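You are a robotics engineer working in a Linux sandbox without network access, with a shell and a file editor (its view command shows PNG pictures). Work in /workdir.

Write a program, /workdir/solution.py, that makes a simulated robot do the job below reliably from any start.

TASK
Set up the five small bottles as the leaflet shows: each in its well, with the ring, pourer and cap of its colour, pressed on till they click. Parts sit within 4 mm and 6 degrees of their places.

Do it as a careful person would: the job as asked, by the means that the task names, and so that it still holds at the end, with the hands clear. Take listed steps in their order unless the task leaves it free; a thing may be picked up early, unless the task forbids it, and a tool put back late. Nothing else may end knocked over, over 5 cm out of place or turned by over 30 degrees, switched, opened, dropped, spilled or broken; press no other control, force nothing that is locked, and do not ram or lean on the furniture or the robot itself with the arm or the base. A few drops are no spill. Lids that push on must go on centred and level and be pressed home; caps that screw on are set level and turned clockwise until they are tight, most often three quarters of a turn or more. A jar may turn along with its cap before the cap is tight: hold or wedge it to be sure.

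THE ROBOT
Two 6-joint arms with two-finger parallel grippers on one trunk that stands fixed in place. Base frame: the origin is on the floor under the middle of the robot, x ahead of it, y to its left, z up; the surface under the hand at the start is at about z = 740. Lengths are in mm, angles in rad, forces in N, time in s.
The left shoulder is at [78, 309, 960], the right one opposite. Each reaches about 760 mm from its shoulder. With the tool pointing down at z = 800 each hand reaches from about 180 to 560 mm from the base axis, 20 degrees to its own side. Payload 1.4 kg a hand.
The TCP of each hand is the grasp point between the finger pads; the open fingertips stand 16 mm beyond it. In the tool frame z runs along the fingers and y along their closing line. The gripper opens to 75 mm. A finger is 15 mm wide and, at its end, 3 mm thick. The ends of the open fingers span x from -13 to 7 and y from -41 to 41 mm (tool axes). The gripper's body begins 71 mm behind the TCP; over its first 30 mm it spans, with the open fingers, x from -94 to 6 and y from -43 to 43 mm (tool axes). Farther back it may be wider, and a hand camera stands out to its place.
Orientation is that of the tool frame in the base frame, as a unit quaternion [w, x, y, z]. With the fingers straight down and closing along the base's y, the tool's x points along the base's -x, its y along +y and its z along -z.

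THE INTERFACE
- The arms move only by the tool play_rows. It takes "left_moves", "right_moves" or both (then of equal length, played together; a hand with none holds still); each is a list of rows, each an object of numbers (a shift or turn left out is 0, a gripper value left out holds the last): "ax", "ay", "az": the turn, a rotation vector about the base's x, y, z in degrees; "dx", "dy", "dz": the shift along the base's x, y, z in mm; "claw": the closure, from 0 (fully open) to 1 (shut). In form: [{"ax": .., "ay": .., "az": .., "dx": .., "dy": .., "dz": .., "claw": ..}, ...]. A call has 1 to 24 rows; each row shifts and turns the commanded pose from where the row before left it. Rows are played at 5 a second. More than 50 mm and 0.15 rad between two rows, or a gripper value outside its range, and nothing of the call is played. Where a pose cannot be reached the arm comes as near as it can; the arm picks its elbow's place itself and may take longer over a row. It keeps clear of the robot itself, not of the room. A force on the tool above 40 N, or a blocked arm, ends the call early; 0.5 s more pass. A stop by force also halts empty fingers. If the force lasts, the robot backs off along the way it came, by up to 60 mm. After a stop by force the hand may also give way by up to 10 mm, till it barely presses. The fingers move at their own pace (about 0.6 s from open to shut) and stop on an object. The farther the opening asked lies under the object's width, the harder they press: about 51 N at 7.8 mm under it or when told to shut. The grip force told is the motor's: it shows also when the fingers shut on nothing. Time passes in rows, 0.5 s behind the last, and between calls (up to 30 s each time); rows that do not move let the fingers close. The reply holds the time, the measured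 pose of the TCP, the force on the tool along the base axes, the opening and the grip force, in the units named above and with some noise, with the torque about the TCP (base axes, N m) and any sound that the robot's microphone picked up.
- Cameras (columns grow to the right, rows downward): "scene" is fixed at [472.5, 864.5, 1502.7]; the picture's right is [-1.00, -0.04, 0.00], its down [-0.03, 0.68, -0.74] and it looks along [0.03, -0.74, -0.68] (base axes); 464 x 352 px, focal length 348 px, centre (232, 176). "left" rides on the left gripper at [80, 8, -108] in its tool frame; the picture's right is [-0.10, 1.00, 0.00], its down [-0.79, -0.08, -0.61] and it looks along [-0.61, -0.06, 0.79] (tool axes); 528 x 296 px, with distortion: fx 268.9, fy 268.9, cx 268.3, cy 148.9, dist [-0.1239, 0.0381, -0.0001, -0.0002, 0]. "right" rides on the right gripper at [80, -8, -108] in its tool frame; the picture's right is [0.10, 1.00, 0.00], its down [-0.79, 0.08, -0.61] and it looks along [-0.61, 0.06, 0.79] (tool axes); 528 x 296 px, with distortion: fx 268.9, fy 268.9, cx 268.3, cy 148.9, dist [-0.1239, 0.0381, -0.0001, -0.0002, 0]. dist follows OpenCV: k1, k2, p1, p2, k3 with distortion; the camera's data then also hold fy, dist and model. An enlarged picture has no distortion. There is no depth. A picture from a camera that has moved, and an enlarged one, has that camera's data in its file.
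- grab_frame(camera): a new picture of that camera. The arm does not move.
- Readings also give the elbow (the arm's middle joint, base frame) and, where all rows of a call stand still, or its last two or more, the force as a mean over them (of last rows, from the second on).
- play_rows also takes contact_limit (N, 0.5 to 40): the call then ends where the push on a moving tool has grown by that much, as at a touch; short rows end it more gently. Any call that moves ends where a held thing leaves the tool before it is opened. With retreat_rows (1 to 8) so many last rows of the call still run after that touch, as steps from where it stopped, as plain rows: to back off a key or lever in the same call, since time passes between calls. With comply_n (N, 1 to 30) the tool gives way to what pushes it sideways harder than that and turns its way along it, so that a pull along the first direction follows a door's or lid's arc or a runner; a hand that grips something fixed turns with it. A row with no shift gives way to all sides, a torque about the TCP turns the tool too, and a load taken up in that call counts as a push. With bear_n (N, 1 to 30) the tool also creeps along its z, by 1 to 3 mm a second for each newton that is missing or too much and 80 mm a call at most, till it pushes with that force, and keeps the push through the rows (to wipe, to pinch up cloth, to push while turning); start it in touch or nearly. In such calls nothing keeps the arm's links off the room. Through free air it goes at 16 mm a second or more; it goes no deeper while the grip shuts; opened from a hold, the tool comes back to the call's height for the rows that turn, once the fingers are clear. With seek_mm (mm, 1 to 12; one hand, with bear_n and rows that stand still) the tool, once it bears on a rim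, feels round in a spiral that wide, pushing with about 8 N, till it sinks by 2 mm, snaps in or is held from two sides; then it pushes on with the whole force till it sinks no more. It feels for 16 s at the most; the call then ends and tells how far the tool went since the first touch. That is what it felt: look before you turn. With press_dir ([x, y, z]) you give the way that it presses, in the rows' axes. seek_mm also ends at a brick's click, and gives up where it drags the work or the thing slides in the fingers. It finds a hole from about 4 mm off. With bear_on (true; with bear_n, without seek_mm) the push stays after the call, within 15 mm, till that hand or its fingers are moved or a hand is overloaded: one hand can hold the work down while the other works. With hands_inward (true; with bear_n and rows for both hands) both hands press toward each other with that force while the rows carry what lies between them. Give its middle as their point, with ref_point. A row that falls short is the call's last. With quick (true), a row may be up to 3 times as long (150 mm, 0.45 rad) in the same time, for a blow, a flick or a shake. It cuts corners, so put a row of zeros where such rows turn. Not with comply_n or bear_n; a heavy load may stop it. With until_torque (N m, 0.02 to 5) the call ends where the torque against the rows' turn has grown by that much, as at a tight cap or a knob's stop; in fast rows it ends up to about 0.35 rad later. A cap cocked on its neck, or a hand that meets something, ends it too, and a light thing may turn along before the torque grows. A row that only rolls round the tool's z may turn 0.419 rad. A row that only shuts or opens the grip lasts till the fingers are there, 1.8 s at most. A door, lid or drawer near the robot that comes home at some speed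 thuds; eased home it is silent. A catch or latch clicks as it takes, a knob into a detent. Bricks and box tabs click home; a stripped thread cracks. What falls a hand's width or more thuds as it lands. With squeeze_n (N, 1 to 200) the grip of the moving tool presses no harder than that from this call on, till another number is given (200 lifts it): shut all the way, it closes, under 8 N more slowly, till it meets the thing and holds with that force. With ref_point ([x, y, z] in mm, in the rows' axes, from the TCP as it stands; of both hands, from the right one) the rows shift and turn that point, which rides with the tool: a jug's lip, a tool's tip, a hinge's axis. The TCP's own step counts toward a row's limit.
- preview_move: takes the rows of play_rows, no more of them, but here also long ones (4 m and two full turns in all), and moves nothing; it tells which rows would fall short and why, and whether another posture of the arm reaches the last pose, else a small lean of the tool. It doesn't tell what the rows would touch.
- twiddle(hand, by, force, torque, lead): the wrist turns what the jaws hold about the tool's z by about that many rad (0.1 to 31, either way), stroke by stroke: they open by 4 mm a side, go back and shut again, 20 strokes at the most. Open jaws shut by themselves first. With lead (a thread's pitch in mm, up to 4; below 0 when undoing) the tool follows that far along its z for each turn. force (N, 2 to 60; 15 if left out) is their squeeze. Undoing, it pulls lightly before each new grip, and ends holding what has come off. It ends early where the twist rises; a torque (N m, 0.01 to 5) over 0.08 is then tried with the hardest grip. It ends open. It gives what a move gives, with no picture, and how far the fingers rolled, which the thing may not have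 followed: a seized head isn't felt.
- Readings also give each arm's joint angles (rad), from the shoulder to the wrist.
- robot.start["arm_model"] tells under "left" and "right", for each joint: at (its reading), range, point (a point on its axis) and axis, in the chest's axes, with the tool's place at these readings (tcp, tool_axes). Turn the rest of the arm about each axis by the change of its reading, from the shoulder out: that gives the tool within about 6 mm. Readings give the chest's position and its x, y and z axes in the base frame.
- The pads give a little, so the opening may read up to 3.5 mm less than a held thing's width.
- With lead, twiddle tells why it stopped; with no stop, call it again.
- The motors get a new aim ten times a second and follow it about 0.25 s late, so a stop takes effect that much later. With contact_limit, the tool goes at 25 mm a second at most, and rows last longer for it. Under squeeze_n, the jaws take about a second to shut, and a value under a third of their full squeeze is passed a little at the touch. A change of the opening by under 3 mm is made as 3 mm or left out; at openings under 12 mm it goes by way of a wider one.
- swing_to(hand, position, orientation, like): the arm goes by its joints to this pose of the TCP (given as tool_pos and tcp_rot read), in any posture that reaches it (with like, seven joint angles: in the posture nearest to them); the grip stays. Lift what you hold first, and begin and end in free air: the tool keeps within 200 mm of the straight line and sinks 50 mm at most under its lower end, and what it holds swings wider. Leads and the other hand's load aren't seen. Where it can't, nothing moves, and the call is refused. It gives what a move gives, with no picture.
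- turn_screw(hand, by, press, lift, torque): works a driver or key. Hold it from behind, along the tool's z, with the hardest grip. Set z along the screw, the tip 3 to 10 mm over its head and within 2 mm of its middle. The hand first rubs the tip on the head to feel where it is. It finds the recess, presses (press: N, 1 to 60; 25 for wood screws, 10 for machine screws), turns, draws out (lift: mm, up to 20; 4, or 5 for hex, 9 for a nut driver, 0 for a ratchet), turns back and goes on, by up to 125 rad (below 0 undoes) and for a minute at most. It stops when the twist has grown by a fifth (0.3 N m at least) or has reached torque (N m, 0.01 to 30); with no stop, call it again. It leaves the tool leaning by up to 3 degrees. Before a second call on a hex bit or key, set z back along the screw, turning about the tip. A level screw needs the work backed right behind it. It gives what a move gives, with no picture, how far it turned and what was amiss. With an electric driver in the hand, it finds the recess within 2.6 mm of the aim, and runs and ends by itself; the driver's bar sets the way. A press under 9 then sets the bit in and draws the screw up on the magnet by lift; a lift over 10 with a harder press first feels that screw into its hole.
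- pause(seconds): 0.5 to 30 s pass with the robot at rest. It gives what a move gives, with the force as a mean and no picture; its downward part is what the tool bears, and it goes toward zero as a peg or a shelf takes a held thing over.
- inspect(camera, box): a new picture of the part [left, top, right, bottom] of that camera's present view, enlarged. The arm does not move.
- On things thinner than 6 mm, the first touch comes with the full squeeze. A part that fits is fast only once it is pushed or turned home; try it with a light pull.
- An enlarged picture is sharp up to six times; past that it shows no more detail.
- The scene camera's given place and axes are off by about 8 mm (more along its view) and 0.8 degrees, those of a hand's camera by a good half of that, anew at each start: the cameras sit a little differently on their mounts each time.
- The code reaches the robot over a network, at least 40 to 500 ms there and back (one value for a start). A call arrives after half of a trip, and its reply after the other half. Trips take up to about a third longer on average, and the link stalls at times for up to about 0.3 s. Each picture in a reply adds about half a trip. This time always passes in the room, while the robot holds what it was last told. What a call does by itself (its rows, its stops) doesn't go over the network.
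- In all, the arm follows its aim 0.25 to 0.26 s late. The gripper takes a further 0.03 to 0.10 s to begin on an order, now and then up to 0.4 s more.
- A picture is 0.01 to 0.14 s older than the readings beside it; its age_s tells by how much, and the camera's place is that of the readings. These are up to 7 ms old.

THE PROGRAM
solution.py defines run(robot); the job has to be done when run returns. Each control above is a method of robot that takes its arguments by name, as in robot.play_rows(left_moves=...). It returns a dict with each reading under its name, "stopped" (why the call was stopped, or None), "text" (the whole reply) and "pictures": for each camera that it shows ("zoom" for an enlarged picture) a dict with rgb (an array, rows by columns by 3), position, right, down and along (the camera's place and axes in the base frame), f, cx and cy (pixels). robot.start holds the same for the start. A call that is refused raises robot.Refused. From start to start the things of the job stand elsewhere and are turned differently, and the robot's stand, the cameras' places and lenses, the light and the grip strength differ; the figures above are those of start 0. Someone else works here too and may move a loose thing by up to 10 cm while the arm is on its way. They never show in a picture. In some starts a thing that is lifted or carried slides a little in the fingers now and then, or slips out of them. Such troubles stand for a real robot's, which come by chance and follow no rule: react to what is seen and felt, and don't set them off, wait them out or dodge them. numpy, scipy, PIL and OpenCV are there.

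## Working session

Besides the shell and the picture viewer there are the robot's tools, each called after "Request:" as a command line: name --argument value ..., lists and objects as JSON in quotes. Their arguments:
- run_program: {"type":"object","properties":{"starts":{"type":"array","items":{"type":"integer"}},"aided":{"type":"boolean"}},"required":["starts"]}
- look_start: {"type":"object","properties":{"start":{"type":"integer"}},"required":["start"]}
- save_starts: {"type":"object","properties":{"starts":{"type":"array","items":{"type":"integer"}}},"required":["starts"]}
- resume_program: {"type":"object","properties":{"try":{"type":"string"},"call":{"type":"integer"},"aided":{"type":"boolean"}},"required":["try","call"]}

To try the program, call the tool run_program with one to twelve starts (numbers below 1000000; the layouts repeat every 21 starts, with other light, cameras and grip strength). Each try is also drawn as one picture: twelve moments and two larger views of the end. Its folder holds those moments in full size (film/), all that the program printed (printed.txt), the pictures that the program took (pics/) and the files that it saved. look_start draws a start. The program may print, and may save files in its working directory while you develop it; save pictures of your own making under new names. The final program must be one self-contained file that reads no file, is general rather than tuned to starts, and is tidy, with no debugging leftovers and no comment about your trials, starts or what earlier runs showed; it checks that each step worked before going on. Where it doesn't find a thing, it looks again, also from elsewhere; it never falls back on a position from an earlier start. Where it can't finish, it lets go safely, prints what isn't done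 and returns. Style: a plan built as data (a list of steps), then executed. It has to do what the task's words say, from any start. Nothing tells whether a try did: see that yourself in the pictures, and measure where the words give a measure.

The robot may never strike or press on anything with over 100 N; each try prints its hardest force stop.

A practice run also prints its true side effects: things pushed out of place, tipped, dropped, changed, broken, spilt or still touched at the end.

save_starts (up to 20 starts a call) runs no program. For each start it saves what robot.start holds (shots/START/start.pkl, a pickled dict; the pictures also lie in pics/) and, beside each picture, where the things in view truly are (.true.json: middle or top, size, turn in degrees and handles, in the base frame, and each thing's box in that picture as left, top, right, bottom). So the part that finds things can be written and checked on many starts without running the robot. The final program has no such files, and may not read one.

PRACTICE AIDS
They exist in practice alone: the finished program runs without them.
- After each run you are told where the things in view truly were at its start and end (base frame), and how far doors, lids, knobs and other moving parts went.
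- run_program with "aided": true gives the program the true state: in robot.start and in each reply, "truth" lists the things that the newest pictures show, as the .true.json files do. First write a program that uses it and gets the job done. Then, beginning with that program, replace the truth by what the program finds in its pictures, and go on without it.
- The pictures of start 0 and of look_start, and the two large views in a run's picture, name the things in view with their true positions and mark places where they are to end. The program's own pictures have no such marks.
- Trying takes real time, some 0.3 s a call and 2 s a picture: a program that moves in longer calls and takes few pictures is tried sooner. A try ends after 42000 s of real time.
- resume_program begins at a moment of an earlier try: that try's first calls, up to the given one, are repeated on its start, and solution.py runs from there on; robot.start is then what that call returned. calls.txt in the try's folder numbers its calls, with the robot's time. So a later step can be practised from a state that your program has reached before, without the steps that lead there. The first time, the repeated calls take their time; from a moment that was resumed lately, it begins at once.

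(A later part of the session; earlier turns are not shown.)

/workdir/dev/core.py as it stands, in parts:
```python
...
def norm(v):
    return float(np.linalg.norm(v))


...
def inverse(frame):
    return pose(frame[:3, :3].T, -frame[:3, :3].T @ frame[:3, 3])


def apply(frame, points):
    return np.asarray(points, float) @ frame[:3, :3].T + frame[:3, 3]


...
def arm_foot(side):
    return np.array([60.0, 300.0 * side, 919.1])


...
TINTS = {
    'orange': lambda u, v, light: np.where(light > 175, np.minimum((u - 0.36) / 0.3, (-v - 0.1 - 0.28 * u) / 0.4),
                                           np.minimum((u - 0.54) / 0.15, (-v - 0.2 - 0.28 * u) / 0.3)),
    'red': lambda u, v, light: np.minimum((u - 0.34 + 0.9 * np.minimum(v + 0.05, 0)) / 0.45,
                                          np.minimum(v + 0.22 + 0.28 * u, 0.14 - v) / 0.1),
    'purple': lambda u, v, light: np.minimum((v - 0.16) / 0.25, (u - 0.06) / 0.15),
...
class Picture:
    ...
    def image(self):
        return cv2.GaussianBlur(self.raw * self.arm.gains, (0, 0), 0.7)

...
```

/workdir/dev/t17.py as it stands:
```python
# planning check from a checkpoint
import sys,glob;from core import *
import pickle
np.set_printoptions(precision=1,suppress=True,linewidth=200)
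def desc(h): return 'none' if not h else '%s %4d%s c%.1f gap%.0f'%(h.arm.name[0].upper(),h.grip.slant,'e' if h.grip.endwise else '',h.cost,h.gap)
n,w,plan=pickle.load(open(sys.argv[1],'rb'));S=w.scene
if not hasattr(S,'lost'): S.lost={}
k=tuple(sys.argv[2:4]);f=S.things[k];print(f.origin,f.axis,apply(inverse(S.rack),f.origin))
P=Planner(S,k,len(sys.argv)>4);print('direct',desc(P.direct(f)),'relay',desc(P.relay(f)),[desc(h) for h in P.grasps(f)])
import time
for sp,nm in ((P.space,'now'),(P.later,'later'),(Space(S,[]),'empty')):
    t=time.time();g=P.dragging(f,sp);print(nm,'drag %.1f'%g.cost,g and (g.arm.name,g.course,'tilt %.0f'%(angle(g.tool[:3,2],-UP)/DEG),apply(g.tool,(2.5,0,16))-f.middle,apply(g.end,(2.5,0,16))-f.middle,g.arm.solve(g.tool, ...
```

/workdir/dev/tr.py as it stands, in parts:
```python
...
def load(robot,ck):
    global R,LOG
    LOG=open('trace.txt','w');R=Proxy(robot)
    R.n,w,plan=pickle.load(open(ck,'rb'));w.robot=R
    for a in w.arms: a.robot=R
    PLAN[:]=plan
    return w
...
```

```bash
cd /workdir && grep -n -E "=====|!!|drag|pick |rack" runs/051_start42/trace.txt | head -90; ls /tmp/scene*.pkl; nproc
```

```text
1: 153   134 rack [591.7  82.6] -104.99276102448012 lost []
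2: 153   134 ===== move_aside ('ring', 'orange') real 181
3: 153   134 drag
8: 171   181 drag
11: 177   190 !! the orange ring: it is not where it was
13: 387   482 !! the orange ring: it is nowhere to be seen
15: 598   777 !! the orange ring: it is nowhere to be seen
17: 809  1084 !! the orange ring: it is nowhere to be seen
21:1014  1375 !! the orange ring: it is nowhere to be seen
22:1014  1375 ===== move_aside ('ring', 'orange') real 1287
24:1209  1654 !! the orange ring: it is nowhere to be seen
26:1404  1932 !! the orange ring: it is nowhere to be seen
28:1599  2209 !! the orange ring: it is nowhere to be seen
30:1794  2488 !! the orange ring: it is nowhere to be seen
32:1988  2766 !! the orange ring: it is nowhere to be seen
33:1988  2766 ===== move_aside ('ring', 'orange') real 2052
35:2183  3044 !! the orange ring: it is nowhere to be seen
37:2378  3322 !! the orange ring: it is nowhere to be seen
39:2572  3598 !! the orange ring: it is nowhere to be seen
41:2769  3875 !! the orange ring: it is nowhere to be seen
43:2965  4153 !! the orange ring: it is nowhere to be seen
44:2965  4153 ===== fit ('bottle', 'orange') real 2762
45:2965  4153 pick ('bottle', 'orange') left 70 c0.9 gap42 
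60:3012  4217 ===== fit ('bottle', 'red') real 2811
61:3012  4217 pick ('bottle', 'red') left 50 c0.0 gap42 
75:3050  4265 ===== fit ('bottle', 'purple') real 2844
76:3050  4265 pick ('bottle', 'purple') right 70 c0.7 gap42 
91:3092  4315 !! the purple bottle did not go in; lining it up again
100:3115  4338 !! the purple bottle did not go in; lining it up again
111:3140  4368 ===== fit ('bottle', 'green') real 2936
112:3140  4368 pick ('bottle', 'green') left 60 c0.3 gap42 
130:3182  4425 ===== fit ('bottle', 'blue') real 2976
131:3182  4425 pick ('bottle', 'blue') left 60 c0.3 gap42 
148:3223  4478 ===== fit ('ring', 'orange') real 3011
150:3408  4751 !! the orange ring: it is nowhere to be seen
152:3594  5026 !! the orange ring: it is nowhere to be seen
154:3781  5302 !! the orange ring: it is nowhere to be seen
156:3968  5579 !! the orange ring: it is nowhere to be seen
158:4154  5857 !! the orange ring: it is nowhere to be seen
159:4154  5857 ===== fit ('ring', 'red') real 3721
160:4154  5857 drag
165:4169  5888 pick ('ring', 'red') left 48 c3.6 gap48 
174:4179  5898 !! the red ring: it lies differently now
175:4179  5898 drag
181:4199  5933 drag
187:4219  5966 drag
192:4236  5990 pick ('ring', 'red') left 40 c0.9 gap55 
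207:4271  6036 ===== fit ('ring', 'purple') real 3817
208:4271  6036 pick ('ring', 'purple') left 40 c0.9 gap55 
223:4302  6076 ===== fit ('ring', 'green') real 3844
224:4302  6076 pick ('ring', 'green') left 40 c0.9 gap55 
239:4332  6117 ===== fit ('ring', 'blue') real 3872
240:4332  6117 pick ('ring', 'blue') right 30 c0.9 gap55 
258:4370  6170 ===== fit ('ring', 'orange') real 3904
260:4556  6449 !! the orange ring: it is nowhere to be seen
262:4742  6726 !! the orange ring: it is nowhere to be seen
264:4928  7003 !! the orange ring: it is nowhere to be seen
266:5114  7280 !! the orange ring: it is nowhere to be seen
268:5301  7557 !! the orange ring: it is nowhere to be seen
269:5301  7557 ===== fit ('ring', 'orange') real 4623
271:5487  7834 !! the orange ring: it is nowhere to be seen
273:5674  8111 !! the orange ring: it is nowhere to be seen
275:5860  8387 !! the orange ring: it is nowhere to be seen
277:6047  8665 !! the orange ring: it is nowhere to be seen
279:6233  8943 !! the orange ring: it is nowhere to be seen
280:6233  8943 ===== fit ('pourer', 'orange') real 5326
281:6233  8943 ===== fit ('pourer', 'red') real 5326
282:6233  8943 pick ('pourer', 'red') right -80 c1.4 gap27 relay
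287:6247  8962 !! the red pourer: the right arm met something
288:6250  8966 pick ('pourer', 'red') right -108 c1.5 gap27 relay
291:6256  8971 !! the red pourer: it is not where it was
294:6277  8993 pick ('pourer', 'red') right -108 c1.2 gap34 relay
297:6283  9000 !! the red pourer: it is not where it was
300:6304  9021 pick ('pourer', 'red') right -108 c1.2 gap34 relay
303:6310  9028 !! the red pourer: it is not where it was
306:6331  9049 pick ('pourer', 'red') right -108 c1.2 gap34 relay
309:6337  9056 !! the red pourer: it is not where it was
310:6337  9056 ===== fit ('pourer', 'purple') real 5396
311:6337  9056 pick ('pourer', 'purple') right 128 c2.1 gap40 relay
320:6357  9084 pick ('pourer', 'purple') right 81 c0.3 gap40 
345:6415  9161 ===== fit ('pourer', 'green') real 5463
346:6415  9161 pick ('pourer', 'green') left -108 c1.6 gap34 relay
355:6436  9195 pick ('pourer', 'green') left 81 c0.3 gap40 
380:6490  9268 ===== fit ('pourer', 'blue') real 5531
381:6490  9268 pick ('pourer', 'blue') right 81 c2.7 gap40 
384:6497  9281 !! the blue pourer: it lies differently now
385:6497  9281 pick ('pourer', 'blue') right -60 c2.3 gap34 relay
395:6520  9315 pick ('pourer', 'blue') left 81 c0.3 gap40 
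398:6528  9330 !! the blue pourer: it lies differently now
399:6528  9330 pick ('pourer', 'blue') left 90 c0.9 gap40 
/tmp/scene0.pkl
/tmp/scene1.pkl
/tmp/scene10.pkl
/tmp/scene12.pkl
/tmp/scene14.pkl
/tmp/scene17.pkl
/tmp/scene5.pkl
/tmp/scene7.pkl
2
```

```bash
cd /workdir && for s in 32 34 36 37 38 39 40; do echo "== $s"; grep -E "^\[" runs/051_start$s/printed.txt | cut -c1-110 | head -40; done
```

```text
== 32
[163] the orange cap: it is not where it was
[178] the orange cap: it is not where it was
[192] the orange cap: it is not where it was
[211] the orange cap: the left arm met something
[220] the orange cap: it is not where it was
[235] the orange cap: it is not where it was
[249] the orange cap: it is not where it was
[264] the orange cap: it is not where it was
[279] the orange cap: it is not where it was
[294] the orange cap: it is not where it was
[313] the orange cap: the left arm met something
[326] the orange cap: the left arm met something
[335] the orange cap: it is not where it was
[350] the orange cap: it is not where it was
[365] the orange cap: it is not where it was
[413] the red bottle: the left arm was stopped: stopped in row 3 (left hand): the held thing left the tool; th
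[460] the purple bottle: it is not before the fingers
[497] the green bottle: it is not before the fingers
[889] the purple pourer: it lies differently now
[950] the purple pourer: it comes to lie no better
[971] the purple pourer: it lies differently now
[985] the purple pourer: the right arm met something
[994] the purple pourer: it is not where it was
[1125] the purple pourer: it is not where it was
[1147] the purple pourer: it is not where it was
[1169] the purple pourer: it is not where it was
[1190] the purple pourer: it is not where it was
[1212] the purple pourer: it is not where it was
[1234] the purple pourer: it is not where it was
[1256] the purple pourer: it is not where it was
[1278] the purple pourer: it is not where it was
[1300] the purple pourer: it is not where it was
[1322] the purple pourer: it is not where it was
[1383] the orange cap did not go in; lining it up again
[1384] the orange cap: the left arm did not arrive
[1626] Not done: the purple pourer, the purple cap
== 34
[439] the purple ring: it is not before the fingers
[776] the green pourer: it lies differently now
[852] the blue pourer: it lies differently now
[930] the orange cap did not go in; lining it up again
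[931] the orange cap: the left arm did not arrive
[1251] All five bottles are set up.
== 36
[710] the green pourer: the right arm was stopped: stopped in row 4 (right hand): the held thing left the tool
[917] the orange cap did not go in; lining it up again
[937] the orange cap did not go in; lining it up again
[1220] All five bottles are set up.
== 37
[590] the purple pourer: it lies differently now
[609] the purple pourer: it lies differently now
[959] the green cap: the left arm met something
[1033] the green cap: it comes to lie no better
[1178] All five bottles are set up.
== 38
[211] the red bottle: the fingers did not close on it as they should
[545] the orange pourer: it lies differently now
[998] the purple cap: the fingers did not close on it as they should
[1194] All five bottles are set up.
== 39
[172] the purple cap: the left arm met something
[185] the purple cap: the left arm met something
[198] the purple cap: the left arm met something
[211] the purple cap: the left arm met something
[224] the purple cap: the left arm met something
[237] the purple cap: the left arm met something
[250] the purple cap: the left arm met something
[1012] the green cap: it is not before the fingers
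[1018] the green cap: it is not where it was
[1139] All five bottles are set up.
== 40
[991] the green cap: it is not before the fingers
[1151] All five bottles are set up.
```

```bash
cd /workdir && sed -n 1,12p runs/051_start42/trace.txt; cd dev; PYTHONPATH=. python3 t17.py ../runs/051_start42/ck_0153.pkl ring orange early; ls ../runs/051_start42/ | head -30; cat > /tmp/lay.py <<'E'
import sys,pickle;sys.path.insert(0,'/workdir/dev')
from core import *
np.set_printoptions(precision=0,suppress=True)
n,w,plan=pickle.load(open(sys.argv[1],'rb'));S=w.scene
for k,f in S.things.items(): print(k,f.origin,(f.axis*100),'rack',apply(inverse(S.rack),f.middle)[:2],[int(norm((f.middle-arm_foot(s))[:2])) for s in (1,-1)])
E
python3 /tmp/lay.py ../runs/051_start42/ck_0153.pkl
```

```text
 153   134 rack [591.7  82.6] -104.99276102448012 lost []
 153   134 ===== move_aside ('ring', 'orange') real 181
 153   134 drag
 158   163  measure ring [738.1 265.6 740. ] ax [  0   0 100] mis 0.18 cov 108 was [738.3 267.  740. ]
 161   167  last look [  7.5  76.6  38.1  27.5  91.5 -87.3]
 162   167     refind ring d [-0.1 -6.   1.1] tilt 0.3 mis 0.06 cov 118
 162   167  drift [-0.1 -6.   1.1]
 171   181 drag
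 175   190     refind ring None
 175   190  measure None was [720.1 234.4 740. ]
 177   190 !! the orange ring: it is not where it was
 177   190 search ('ring', 'orange')
calls.txt
ck_0153.pkl
ck_1014.pkl
ck_1988.pkl
ck_2965.pkl
ck_3012.pkl
ck_3050.pkl
ck_3140.pkl
ck_3182.pkl
ck_3223.pkl
ck_4154.pkl
ck_4271.pkl
ck_4302.pkl
ck_4332.pkl
ck_4370.pkl
ck_5301.pkl
ck_6233.pkl
ck_6337.pkl
ck_6415.pkl
ck_6490.pkl
ck_6575.pkl
ck_6710.pkl
ck_6846.pkl
ck_6897.pkl
ck_6946.pkl
ck_6991.pkl
ck_6995.pkl
ck_6999.pkl
ck_7003.pkl
film
('bottle', 'purple') [ 573. -226.  740.] [ -0.   0. 100.] rack [302.  62.] [734, 518]
('pourer', 'purple') [ 500. -154.  756.] [ 92.  25. -31.] rack [253. -28.] [632, 463]
('bottle', 'orange') [ 502. -267.  740.] [ -0.   0. 100.] rack [361.   4.] [718, 443]
('pourer', 'blue') [ 599. -140.  756.] [ -6. -95. -31.] rack [213.  65.] [696, 562]
('cap', 'red') [516.  64. 749.] [-100.    8.   -3.] rack [ 41. -83.] [499, 572]
('cap', 'green') [334.  78. 749.] [84. 54. -3.] rack [  60. -238.] [357, 480]
('ring', 'purple') [392.  52. 740.] [  0.   0. 100.] rack [  82. -185.] [414, 483]
('ring', 'blue') [446. 114. 740.] [ -0.   0. 100.] rack [   8. -149.] [428, 565]
('bottle', 'red') [487. 210. 740.] [ -0.   0. 100.] rack [ -96. -134.] [436, 665]
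('ring', 'orange') [738. 267. 740.] [ -0.  -0. 100.] rack [-216.   94.] [679, 884]
('pourer', 'green') [362. -56. 756.] [ 73.  60. -31.] rack [ 194. -186.] [466, 387]
('cap', 'blue') [330. -20. 749.] [15. 99. -3.] rack [ 152. -228.] [408, 401]
('ring', 'red') [800. 394. 740.] [  0.   0. 100.] rack [-354.  120.] [745, 1014]
('cap', 'orange') [730. 325. 749.] [42. 91. -3.] rack [-284.   73.] [676, 929]
('bottle', 'green') [592. 357. 740.] [ -0.  -0. 100.] rack [-265.  -71.] [535, 845]
('ring', 'green') [451. 373. 740.] [ -0.  -0. 100.] rack [-244. -211.] [398, 778]
('cap', 'purple') [456. 475. 749.] [26. 97. -3.] rack [-359. -232.] [442, 885]
('bottle', 'blue') [558. 459. 740.] [ -0.   0. 100.] rack [-355. -130.] [522, 907]
('pourer', 'orange') [ 285. -140.  756.] [-63.  71. -31.] rack [ 294. -239.] [493, 276]
('pourer', 'red') [ 357. -303.  756.] [-94.  17. -31.] rack [ 433. -127.] [671, 296]Traceback (most recent call last):
  File "/workdir/dev/t17.py", line 2, in <module>
    import sys,glob;from core import *
                    ^^^^^^^^^^^^^^^^^^
  File "/workdir/dev/core.py", line 13, in <module>
    import cv2
ModuleNotFoundError: No module named 'cv2'
```

View /workdir/start0/pics/000_scene.png

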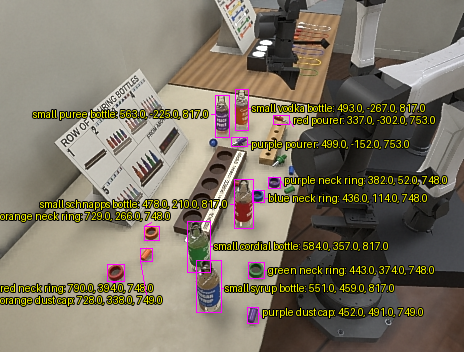

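```bash
cd /workdir/dev; echo $PYTHONPATH; python3 t17.py ../runs/051_start42/ck_0153.pkl ring orange early; python3 t17.py ../runs/051_start42/ck_4154.pkl ring red; sed -n 159,206p ../runs/051_start42/trace.txt
```

```text
[738.3 267.  740. ] [-0. -0.  1.] [-216.    93.9  -26. ]
direct none relay none []
now drag 3.0 ('left', 240, 'tilt 38', array([0., 0., 0.]), array([-22.5, -39. ,   0. ]), array([  7.1,  79.3,  38. ,  27.2,  91.5, -87.2])) effort 13.0 0.3s
later drag 7.0 ('left', 140, 'tilt 44', array([-7.7,  6.4,  0. ]), array([-68.9,  57.9,   0. ]), array([ 1.9, 79.5, 34.1, 24.7, 88.6, -0.9])) effort 17.0 2.5s
empty drag 1.4 ('left', 140, 'tilt 38', array([0., 0., 0.]), array([-61.3,  51.4,   0. ]), array([-2.3, 79.6, 37.4, 27.5, 85.8, 85.3])) effort 11.4 0.2s
[799.7 393.6 740. ] [0. 0. 1.] [-354.2  120.5  -26. ]
direct none relay none []
now drag 4.5 ('left', 180, 'tilt 63', array([0., 0., 0.]), array([-80.,   0.,   0.]), array([-12.2,  92.3,  30.9,  -4. ,  84.5,  86.9])) effort 14.5 0.1s
later drag 4.5 ('left', 180, 'tilt 63', array([0., 0., 0.]), array([-80.,   0.,   0.]), array([-12.2,  92.3,  30.9,  -4. ,  84.5,  86.9])) effort 14.5 0.1s
empty drag 4.3 ('left', 180, 'tilt 63', array([0., 0., 0.]), array([-80.,   0.,   0.]), array([ -3. ,  92.1,  31.6,  -4.4,  92.6, -88.9])) effort 14.3 0.1s
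4154  5857 ===== fit ('ring', 'red') real 3721
4154  5857 drag
4159  5866  measure ring [799.8 392.  740. ] ax [  0   0 100] mis 0.03 cov 126 was [799.7 393.6 740. ]
4161  5870  last look [-11.1  90.1  31.3  -4.5  84.7  87.2]
4162  5870     refind ring d [ -0.2 -12.9   3. ] tilt 0.2 mis 0.02 cov 106
4162  5870  drift [ -0.2 -12.9   3. ]
4169  5888 pick ('ring', 'red') left 48 c3.6 gap48 
4173  5894     refind ring d [-0.2 -0.1  0.1] tilt 0.3 mis 0.46 cov 63
4173  5894  measure ring [711.9 378.6 758.7] ax [71 71  0] mis 0.46 cov 63 was [735.8 392.  740. ]
4175  5895     refind ring d [-1.   0.1  0.2] tilt 0.3 mis 0.45 cov 65
4175  5895  measure ring [707.8 390.7 758.7] ax [ 80 -60   0] mis 0.45 cov 65 was [711.9 378.6 758.7]
4177  5897     refind ring d [ 0.8  0.1 -0.2] tilt 2.0 mis 0.42 cov 64
4177  5897  measure ring [712.6 379.  758.7] ax [73 69  0] mis 0.42 cov 64 was [707.8 390.7 758.7]
4179  5898     refind ring d [ 0.9  0.1 -0.3] tilt 2.1 mis 0.43 cov 64
4179  5898  measure ring [712.8 379.  758.7] ax [73 69  0] mis 0.43 cov 64 was [712.6 379.  758.7]
4179  5898 !! the red ring: it lies differently now
4179  5898 drag
4183  5904  measure ring [715.1 384.8 758.7] ax [100   2   0] mis 0.04 cov 120 was [712.8 379.  758.7]
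4185  5906  measure ring [715.2 384.8 758.7] ax [100   2   0] mis 0.04 cov 128 was [715.1 384.8 758.7]
4187  5910  last look [ -1.4  80.7  30.1  31.   91.8 -87.3]
4188  5910     refind ring d [ -0.3 -13.    2.1] tilt 1.3 mis 0.02 cov 89
4188  5910  drift [ -0.3 -13.    2.1]
4199  5933 drag
4203  5937  measure ring [705.4 395.2 758.7] ax [100  -2   0] mis 0.03 cov 115 was [655.  406.7 758.7]
4205  5939  measure ring [705.3 395.3 758.7] ax [100  -2   0] mis 0.03 cov 127 was [705.4 395.2 758.7]
4207  5943  last look [ -3.6  76.5  38.4  26.6  91.7 -86.9]
4208  5943     refind ring d [ 1.  -5.5 -0.8] tilt 0.7 mis 0.02 cov 87
4208  5943  drift [ 1.  -5.5 -0.8]
4219  5966 drag
4223  5971  measure ring [636.  377.2 740. ] ax [  0   0 100] mis 0.11 cov 118 was [645.2 373.4 758.7]
4225  5972  measure ring [636.  377.2 740. ] ax [  0   0 100] mis 0.10 cov 123 was [636.  377.2 740. ]
4227  5976  last look [ -2.5  69.6  41.   54.3  90.4 -86. ]
4228  5976     refind ring d [ 0.8 -3.1  0.7] tilt 0.5 mis 0.10 cov 113
4236  5990 pick ('ring', 'red') left 40 c0.9 gap55 
4240  5997  measure ring [639.2 414.1 740. ] ax [  0   0 100] mis 0.03 cov 109 was [642.2 412.7 740. ]
4242  5999  last look [-11.2  52.8  81.4   8.2  89.   -1.1]
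4243  5999     refind ring d [-0.2  3.1 -2. ] tilt 0.4 mis 0.03 cov 91
4250  6007  reached err [ 0.  -0.1  0.3] turn 1.7
4252  6009     refind ring d [ 2.5  0.8 -2.7] tilt 1.5 mis 0.19 cov 59
4253  6010  picked gap 35.7 ring [ 7.9 -0.  20. ] ax [-64   2 -77] mis 0.19 cov 59
4253  6010 put_in
4256  6014     refind bottle d [-0.2 -1.7 -0.5] tilt 0.1 mis 0.12 cov 131
4256  6014     refind ring d [-1.8  0.2  0.2] tilt 0.8 mis 0.20 cov 81
4256  6014  sight [-0.2 -1.7 -0.5] held ring [ 9.  -0.3 18.5] ax [-65   2 -76] mis 0.20 cov 81
4258  6018  hover [ 0.2 -0.3 39.3] lean 9.3 
4265  6030  lowered True [ 1.4  0.9 -0.2]
4271  6036     refind ring d [-1.6 -0.9  0.1] tilt 0.5 mis 0.35 cov 64
4271  6036  inspect left ring [608.2 151.6 871.6] ax [  0   1 100] mis 0.35 cov 64 off [-0.4 -1.7  0.1]
```

```bash
cd /workdir; awk '$1>=895 && $1<=965' runs/051_start34/trace.txt | cut -c1-170; sed -n 915,932p runs/051_start34/calls.txt | cut -c1-200
```

```text
 897  1166 ===== fit ('cap', 'orange') real 1006
 897  1166 pick ('cap', 'orange') left 82 c0.3 gap35 
 902  1174  measure cap [460.8 390.7 749.3] ax [53 85 -3] mis 0.03 cov 100 was [462.7 400.9 749.3]
 904  1176  measure cap [460.7 390.7 749.3] ax [53 85 -3] mis 0.03 cov 88 was [460.8 390.7 749.3]
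 906  1179  last look [-21.   61.9  56.3  70.   84.1  37.3]
 907  1179     refind cap d [-1.2  0.7  1.4] tilt 0.7 mis 0.15 cov 82
 911  1184  reached err [0.1 0.4 0.1] turn 0.2
 913  1186     refind cap d [ 0.  -0.8  0.5] tilt 1.5 mis 0.04 cov 48
 914  1187  picked gap 16.5 cap [19.4 -0.5 12. ] ax [-99   0 -11] mis 0.04 cov 48
 914  1187 put_in
 917  1193     refind pourer d [ 3.1 -2.3  0.3] tilt 1.3 mis 0.19 cov 75
 917  1193     refind cap d [-0.1 -0.5  0. ] tilt 0.7 mis 0.04 cov 41
 917  1193  sight [ 3.1 -2.3  0.3] held cap [19.4 -1.  12.2] ax [-99   0 -13] mis 0.04 cov 41
 922  1198     refind pourer d [-0.9  1.1 -0.4] tilt 0.3 mis 0.10 cov 67
 922  1198     refind cap d [-0.3  0.2  3.4] tilt 14.4 mis 0.31 cov 32
 922  1198  sight [-0.9  1.1 -0.4] held cap [15.1 -1.  15.1] ax [-93   0 -37] mis 0.31 cov 32
 925  1201  hover [-0.7 -0.3 30.4] lean 12.8 
 930  1211  lowered False [ 5.1 -1.1  8.6]
 930  1211 !! the orange cap did not go in; lining it up again
 931  1213 !! the orange cap: the left arm did not arrive
 934  1217 put_down
 937  1223     refind cap d [1.2 1.2 2. ] tilt 3.4 mis 0.42 cov 49
 942  1231  left at cap [388.  114.7 749.3] ax [-20 -98  -3] mis 1.00 cov 0
 942  1231 pick ('cap', 'orange') left 72 c0.2 gap35 
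 946  1234  measure cap [386.4 118.8 749.3] ax [-19 -98  -3] mis 0.03 cov 103 was [388.  114.7 749.3]
 948  1236  measure cap [386.4 118.8 749.3] ax [-19 -98  -3] mis 0.03 cov 103 was [386.4 118.8 749.3]
 950  1238  last look [ 46.   51.   81.7  59.  105.7 -52.9]
 951  1238     refind cap d [-0.3  0.  -0.7] tilt 2.0 mis 0.06 cov 93
 954  1243  reached err [ 0.1  0.7 -0.5] turn 0.2
 956  1244     refind cap d [-0.5 -1.6  0.9] tilt 3.2 mis 0.34 cov 47
 957  1246  picked gap 15.4 cap [17.  -0.3 16.3] ax [-93   0 -36] mis 0.34 cov 47
 957  1246 put_in
 960  1251     refind pourer d [ 4.  -0.3 -0.5] tilt 0.8 mis 0.24 cov 79
 960  1251     refind cap d [-0.6  0.  -1.7] tilt 0.3 mis 0.12 cov 43
 960  1251  sight [ 4.  -0.3 -0.5] held cap [18.9 -0.3 16.2] ax [-93   0 -35] mis 0.12 cov 43
 964  1255     refind pourer d [-1.7  0.5  0.7] tilt 0.1 mis 0.19 cov 50
 964  1255     refind cap d [ 0.3 -0.1  1. ] tilt 3.4 mis 0.15 cov 39
 964  1255  sight [-1.7  0.5  0.7] held cap [17.5 -0.4 17.1] ax [-91   0 -41] mis 0.15 cov 39
 965  1256  hover [ 0.4 -0.1 30. ] lean 3.3 
915 1192.0 s play_rows
916 1192.8 s play_rows
917 1192.9 s inspect
918 1194.2 s play_rows
919 1196.3 s play_rows
920 1197.1 s play_rows
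921 1197.9 s play_rows
922 1198.0 s inspect
923 1199.0 s play_rows
924 1199.9 s play_rows
925 1200.8 s play_rows
926 1202.8 s play_rows
927 1208.0 s play_rows
928 1209.1 s play_rows
929 1210.1 s play_rows
930 1211.1 s play_rows
931 1212.8 s play_rows
932 1214.6 s play_rows
```

```bash
cd /workdir/dev; cat rfv.py; ls ../runs/051_start34/rf_09[0-6]* ../runs/051_start36/rf_09[0-4]* ../runs/051_start32/rf_13[6-8]*; python3 rfv.py ../pics/rf.png ../runs/051_start34/rf_0917_cap.pkl ../runs/051_start34/rf_0922_cap.pkl ../runs/051_start34/rf_0960_cap.pkl ../runs/051_start34/rf_0964_cap.pkl
```

```text
"""python3 dev/rfv.py out.png file... : shows refind inputs (guess blue, fit green, outline points white/red)"""
import sys;sys.path.insert(0,'/workdir/dev')
import core,pickle,types
from core import *
np.set_printoptions(precision=1,suppress=True,linewidth=200)
def load(f):
    raw,lens,camera,gains,colour,guess,a,k,fit=pickle.load(open(f,'rb'))
    p=Picture.__new__(Picture);p.raw,p.lens,p.camera=raw,lens,camera;p.arm=types.SimpleNamespace(gains=gains)
    return p,colour,guess,a,k,fit
def draw(im,p,fit,col):
    h,w=im.shape[:2];px=np.stack(np.meshgrid(np.arange(0,w,1.),np.arange(0,h,1.)),2).reshape(-1,2)
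    d=np.concatenate([outside(fit.kind,p.camera,fit.origin,fit.axis,p.lens.rays(c))[0] for c in np.array_split(px,12)]).reshape(h,w)
    cs=cv2.findContours((d<0).astype(np.uint8),cv2.RETR_LIST,cv2.CHAIN_APPROX_NONE)[0];cv2.drawContours(im,cs,-1,col,1)
def show(f):
    p,colour,guess,a,k,old=load(f);fit=refind(p,colour,guess,*a,**k)
    im=np.clip(255*(np.clip(p.image,0,255)/255)**0.75,0,255).astype(np.uint8)
    draw(im,p,guess,(0,80,255))
    if fit: draw(im,p,fit,(0,255,0))
    ms=p.blobs(colour,25)
    if ms:
        rays,behind=p.outline(np.max(ms,axis=0),400)
        for r,b in zip(rays*p.lens.stretch(rays)*p.lens.f+p.lens.centre,behind): cv2.circle(im,(int(r[0]),int(r[1])),1,(255,255,255) if b.max()>62 else (255,0,255),-1)
    t=f.split('/')[-1][3:-4]+(' none' if fit is None else ' %s mis %.2f cov %.0f'%(fit.middle-guess.middle,fit.misfit,fit.covered))
    cv2.putText(im,t,(4,14),0,0.45,(255,255,0),1);return im
if __name__=='__main__':
    ims=[show(f) for f in sys.argv[2:]];ims+=[ims[0]*0]*(len(ims)%2)
    ims=[cv2.resize(i,(528,296)) for i in ims]
    cv2.imwrite(sys.argv[1],np.vstack([np.hstack(ims[i:i+2]) for i in range(0,len(ims),2)])[...,::-1])
../runs/051_start32/rf_1363_cap.pkl
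../runs/051_start32/rf_1369_cap.pkl
../runs/051_start32/rf_1373_cap.pkl
../runs/051_start32/rf_1373_pourer.pkl
../runs/051_start32/rf_1377_cap.pkl
../runs/051_start32/rf_1377_pourer.pkl
../runs/051_start34/rf_0907_cap.pkl
../runs/051_start34/rf_0913_cap.pkl
../runs/051_start34/rf_0917_cap.pkl
../runs/051_start34/rf_0917_pourer.pkl
../runs/051_start34/rf_0922_cap.pkl
../runs/051_start34/rf_0922_pourer.pkl
../runs/051_start34/rf_0937_cap.pkl
../runs/051_start34/rf_0951_cap.pkl
../runs/051_start34/rf_0956_cap.pkl
../runs/051_start34/rf_0960_cap.pkl
../runs/051_start34/rf_0960_pourer.pkl
../runs/051_start34/rf_0964_cap.pkl
../runs/051_start34/rf_0964_pourer.pkl
../runs/051_start36/rf_0903_cap.pkl
../runs/051_start36/rf_0907_cap.pkl
../runs/051_start36/rf_0907_pourer.pkl
../runs/051_start36/rf_0911_cap.pkl
../runs/051_start36/rf_0911_pourer.pkl
../runs/051_start36/rf_0922_cap.pkl
../runs/051_start36/rf_0922_pourer.pkl
../runs/051_start36/rf_0930_cap.pkl
../runs/051_start36/rf_0930_pourer.pkl
../runs/051_start36/rf_0942_cap.pkl
../runs/051_start36/rf_0942_pourer.pkl
../runs/051_start36/rf_0946_cap.pkl
../runs/051_start36/rf_0946_pourer.pkl
```

View /workdir/pics/rf.png

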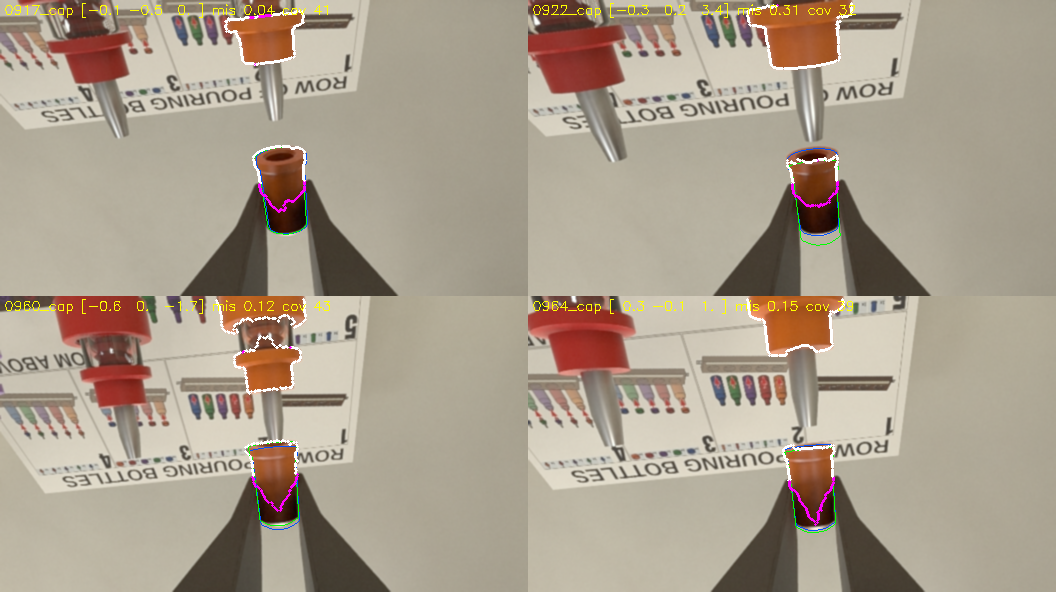

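```bash
cd /workdir/dev; cat > t23.py <<'E'
from rfv import *
p,colour,guess,a,k,old=load(sys.argv[1])
x=int(sys.argv[2]);np.set_printoptions(precision=2)
for y in range(int(sys.argv[3]),int(sys.argv[4]),3):
    u,v,l=[t[y,x] for t in p.tint];print(y,p.image[y,x].round(),'%.2f %.2f'%(u,v),'%.2f'%TINTS[colour](u,v,l))
E
python3 t23.py ../runs/051_start34/rf_0922_cap.pkl 275 143 240; python3 rfv.py ../pics/rf.png ../runs/051_start36/rf_09{07,11,22,30}_cap.pkl ../runs/051_start32/rf_13{73,77}_cap.pkl
```

```text
143 [152. 147. 128.] 0.04 -0.14 -3.36
146 [157. 146. 127.] 0.07 -0.14 -3.13
149 [132.  81.  61.] 0.47 -0.27 -0.50
152 [89. 40. 21.] 0.74 -0.54 0.43
155 [52. 17.  7.] 0.94 -0.61 0.48
158 [38.  7.  1.] 1.26 -0.73 0.59
161 [105.  54.  38.] 0.63 -0.31 -0.22
164 [134.  69.  47.] 0.63 -0.36 -0.07
167 [132.  70.  48.] 0.61 -0.34 -0.08
170 [134.  72.  49.] 0.60 -0.35 -0.05
173 [154. 109.  94.] 0.33 -0.15 -1.37
176 [98. 48. 30.] 0.67 -0.42 0.12
179 [97. 43. 21.] 0.76 -0.62 0.68
182 [89. 35. 11.] 0.85 -0.92 1.63
185 [84. 32.  8.] 0.89 -1.05 1.99
188 [80. 30.  7.] 0.88 -1.10 2.17
191 [76. 28.  6.] 0.90 -1.10 2.15
194 [70. 24.  4.] 0.94 -1.13 2.23
197 [64. 22.  5.] 0.94 -1.02 1.85
200 [53. 18.  5.] 0.92 -0.85 1.31
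203 [39. 12.  3.] 0.92 -0.82 1.22
206 [27.  8.  2.] 0.92 -0.59 0.45
209 [21.  6.  2.] 0.89 -0.49 0.14
212 [20.  5.  3.] 0.87 -0.29 -0.51
215 [19.  5.  2.] 0.86 -0.39 -0.16
218 [18.  5.  1.] 0.87 -0.49 0.15
221 [16.  4.  1.] 0.87 -0.40 -0.13
224 [15.  4.  2.] 0.82 -0.24 -0.62
227 [12.  3.  1.] 0.79 -0.28 -0.49
230 [62. 57. 47.] 0.09 -0.18 -2.99
233 [170. 162. 144.] 0.04 -0.11 -3.32
236 [171. 164. 144.] 0.04 -0.12 -3.33
239 [170. 163. 144.] 0.04 -0.12 -3.31
```

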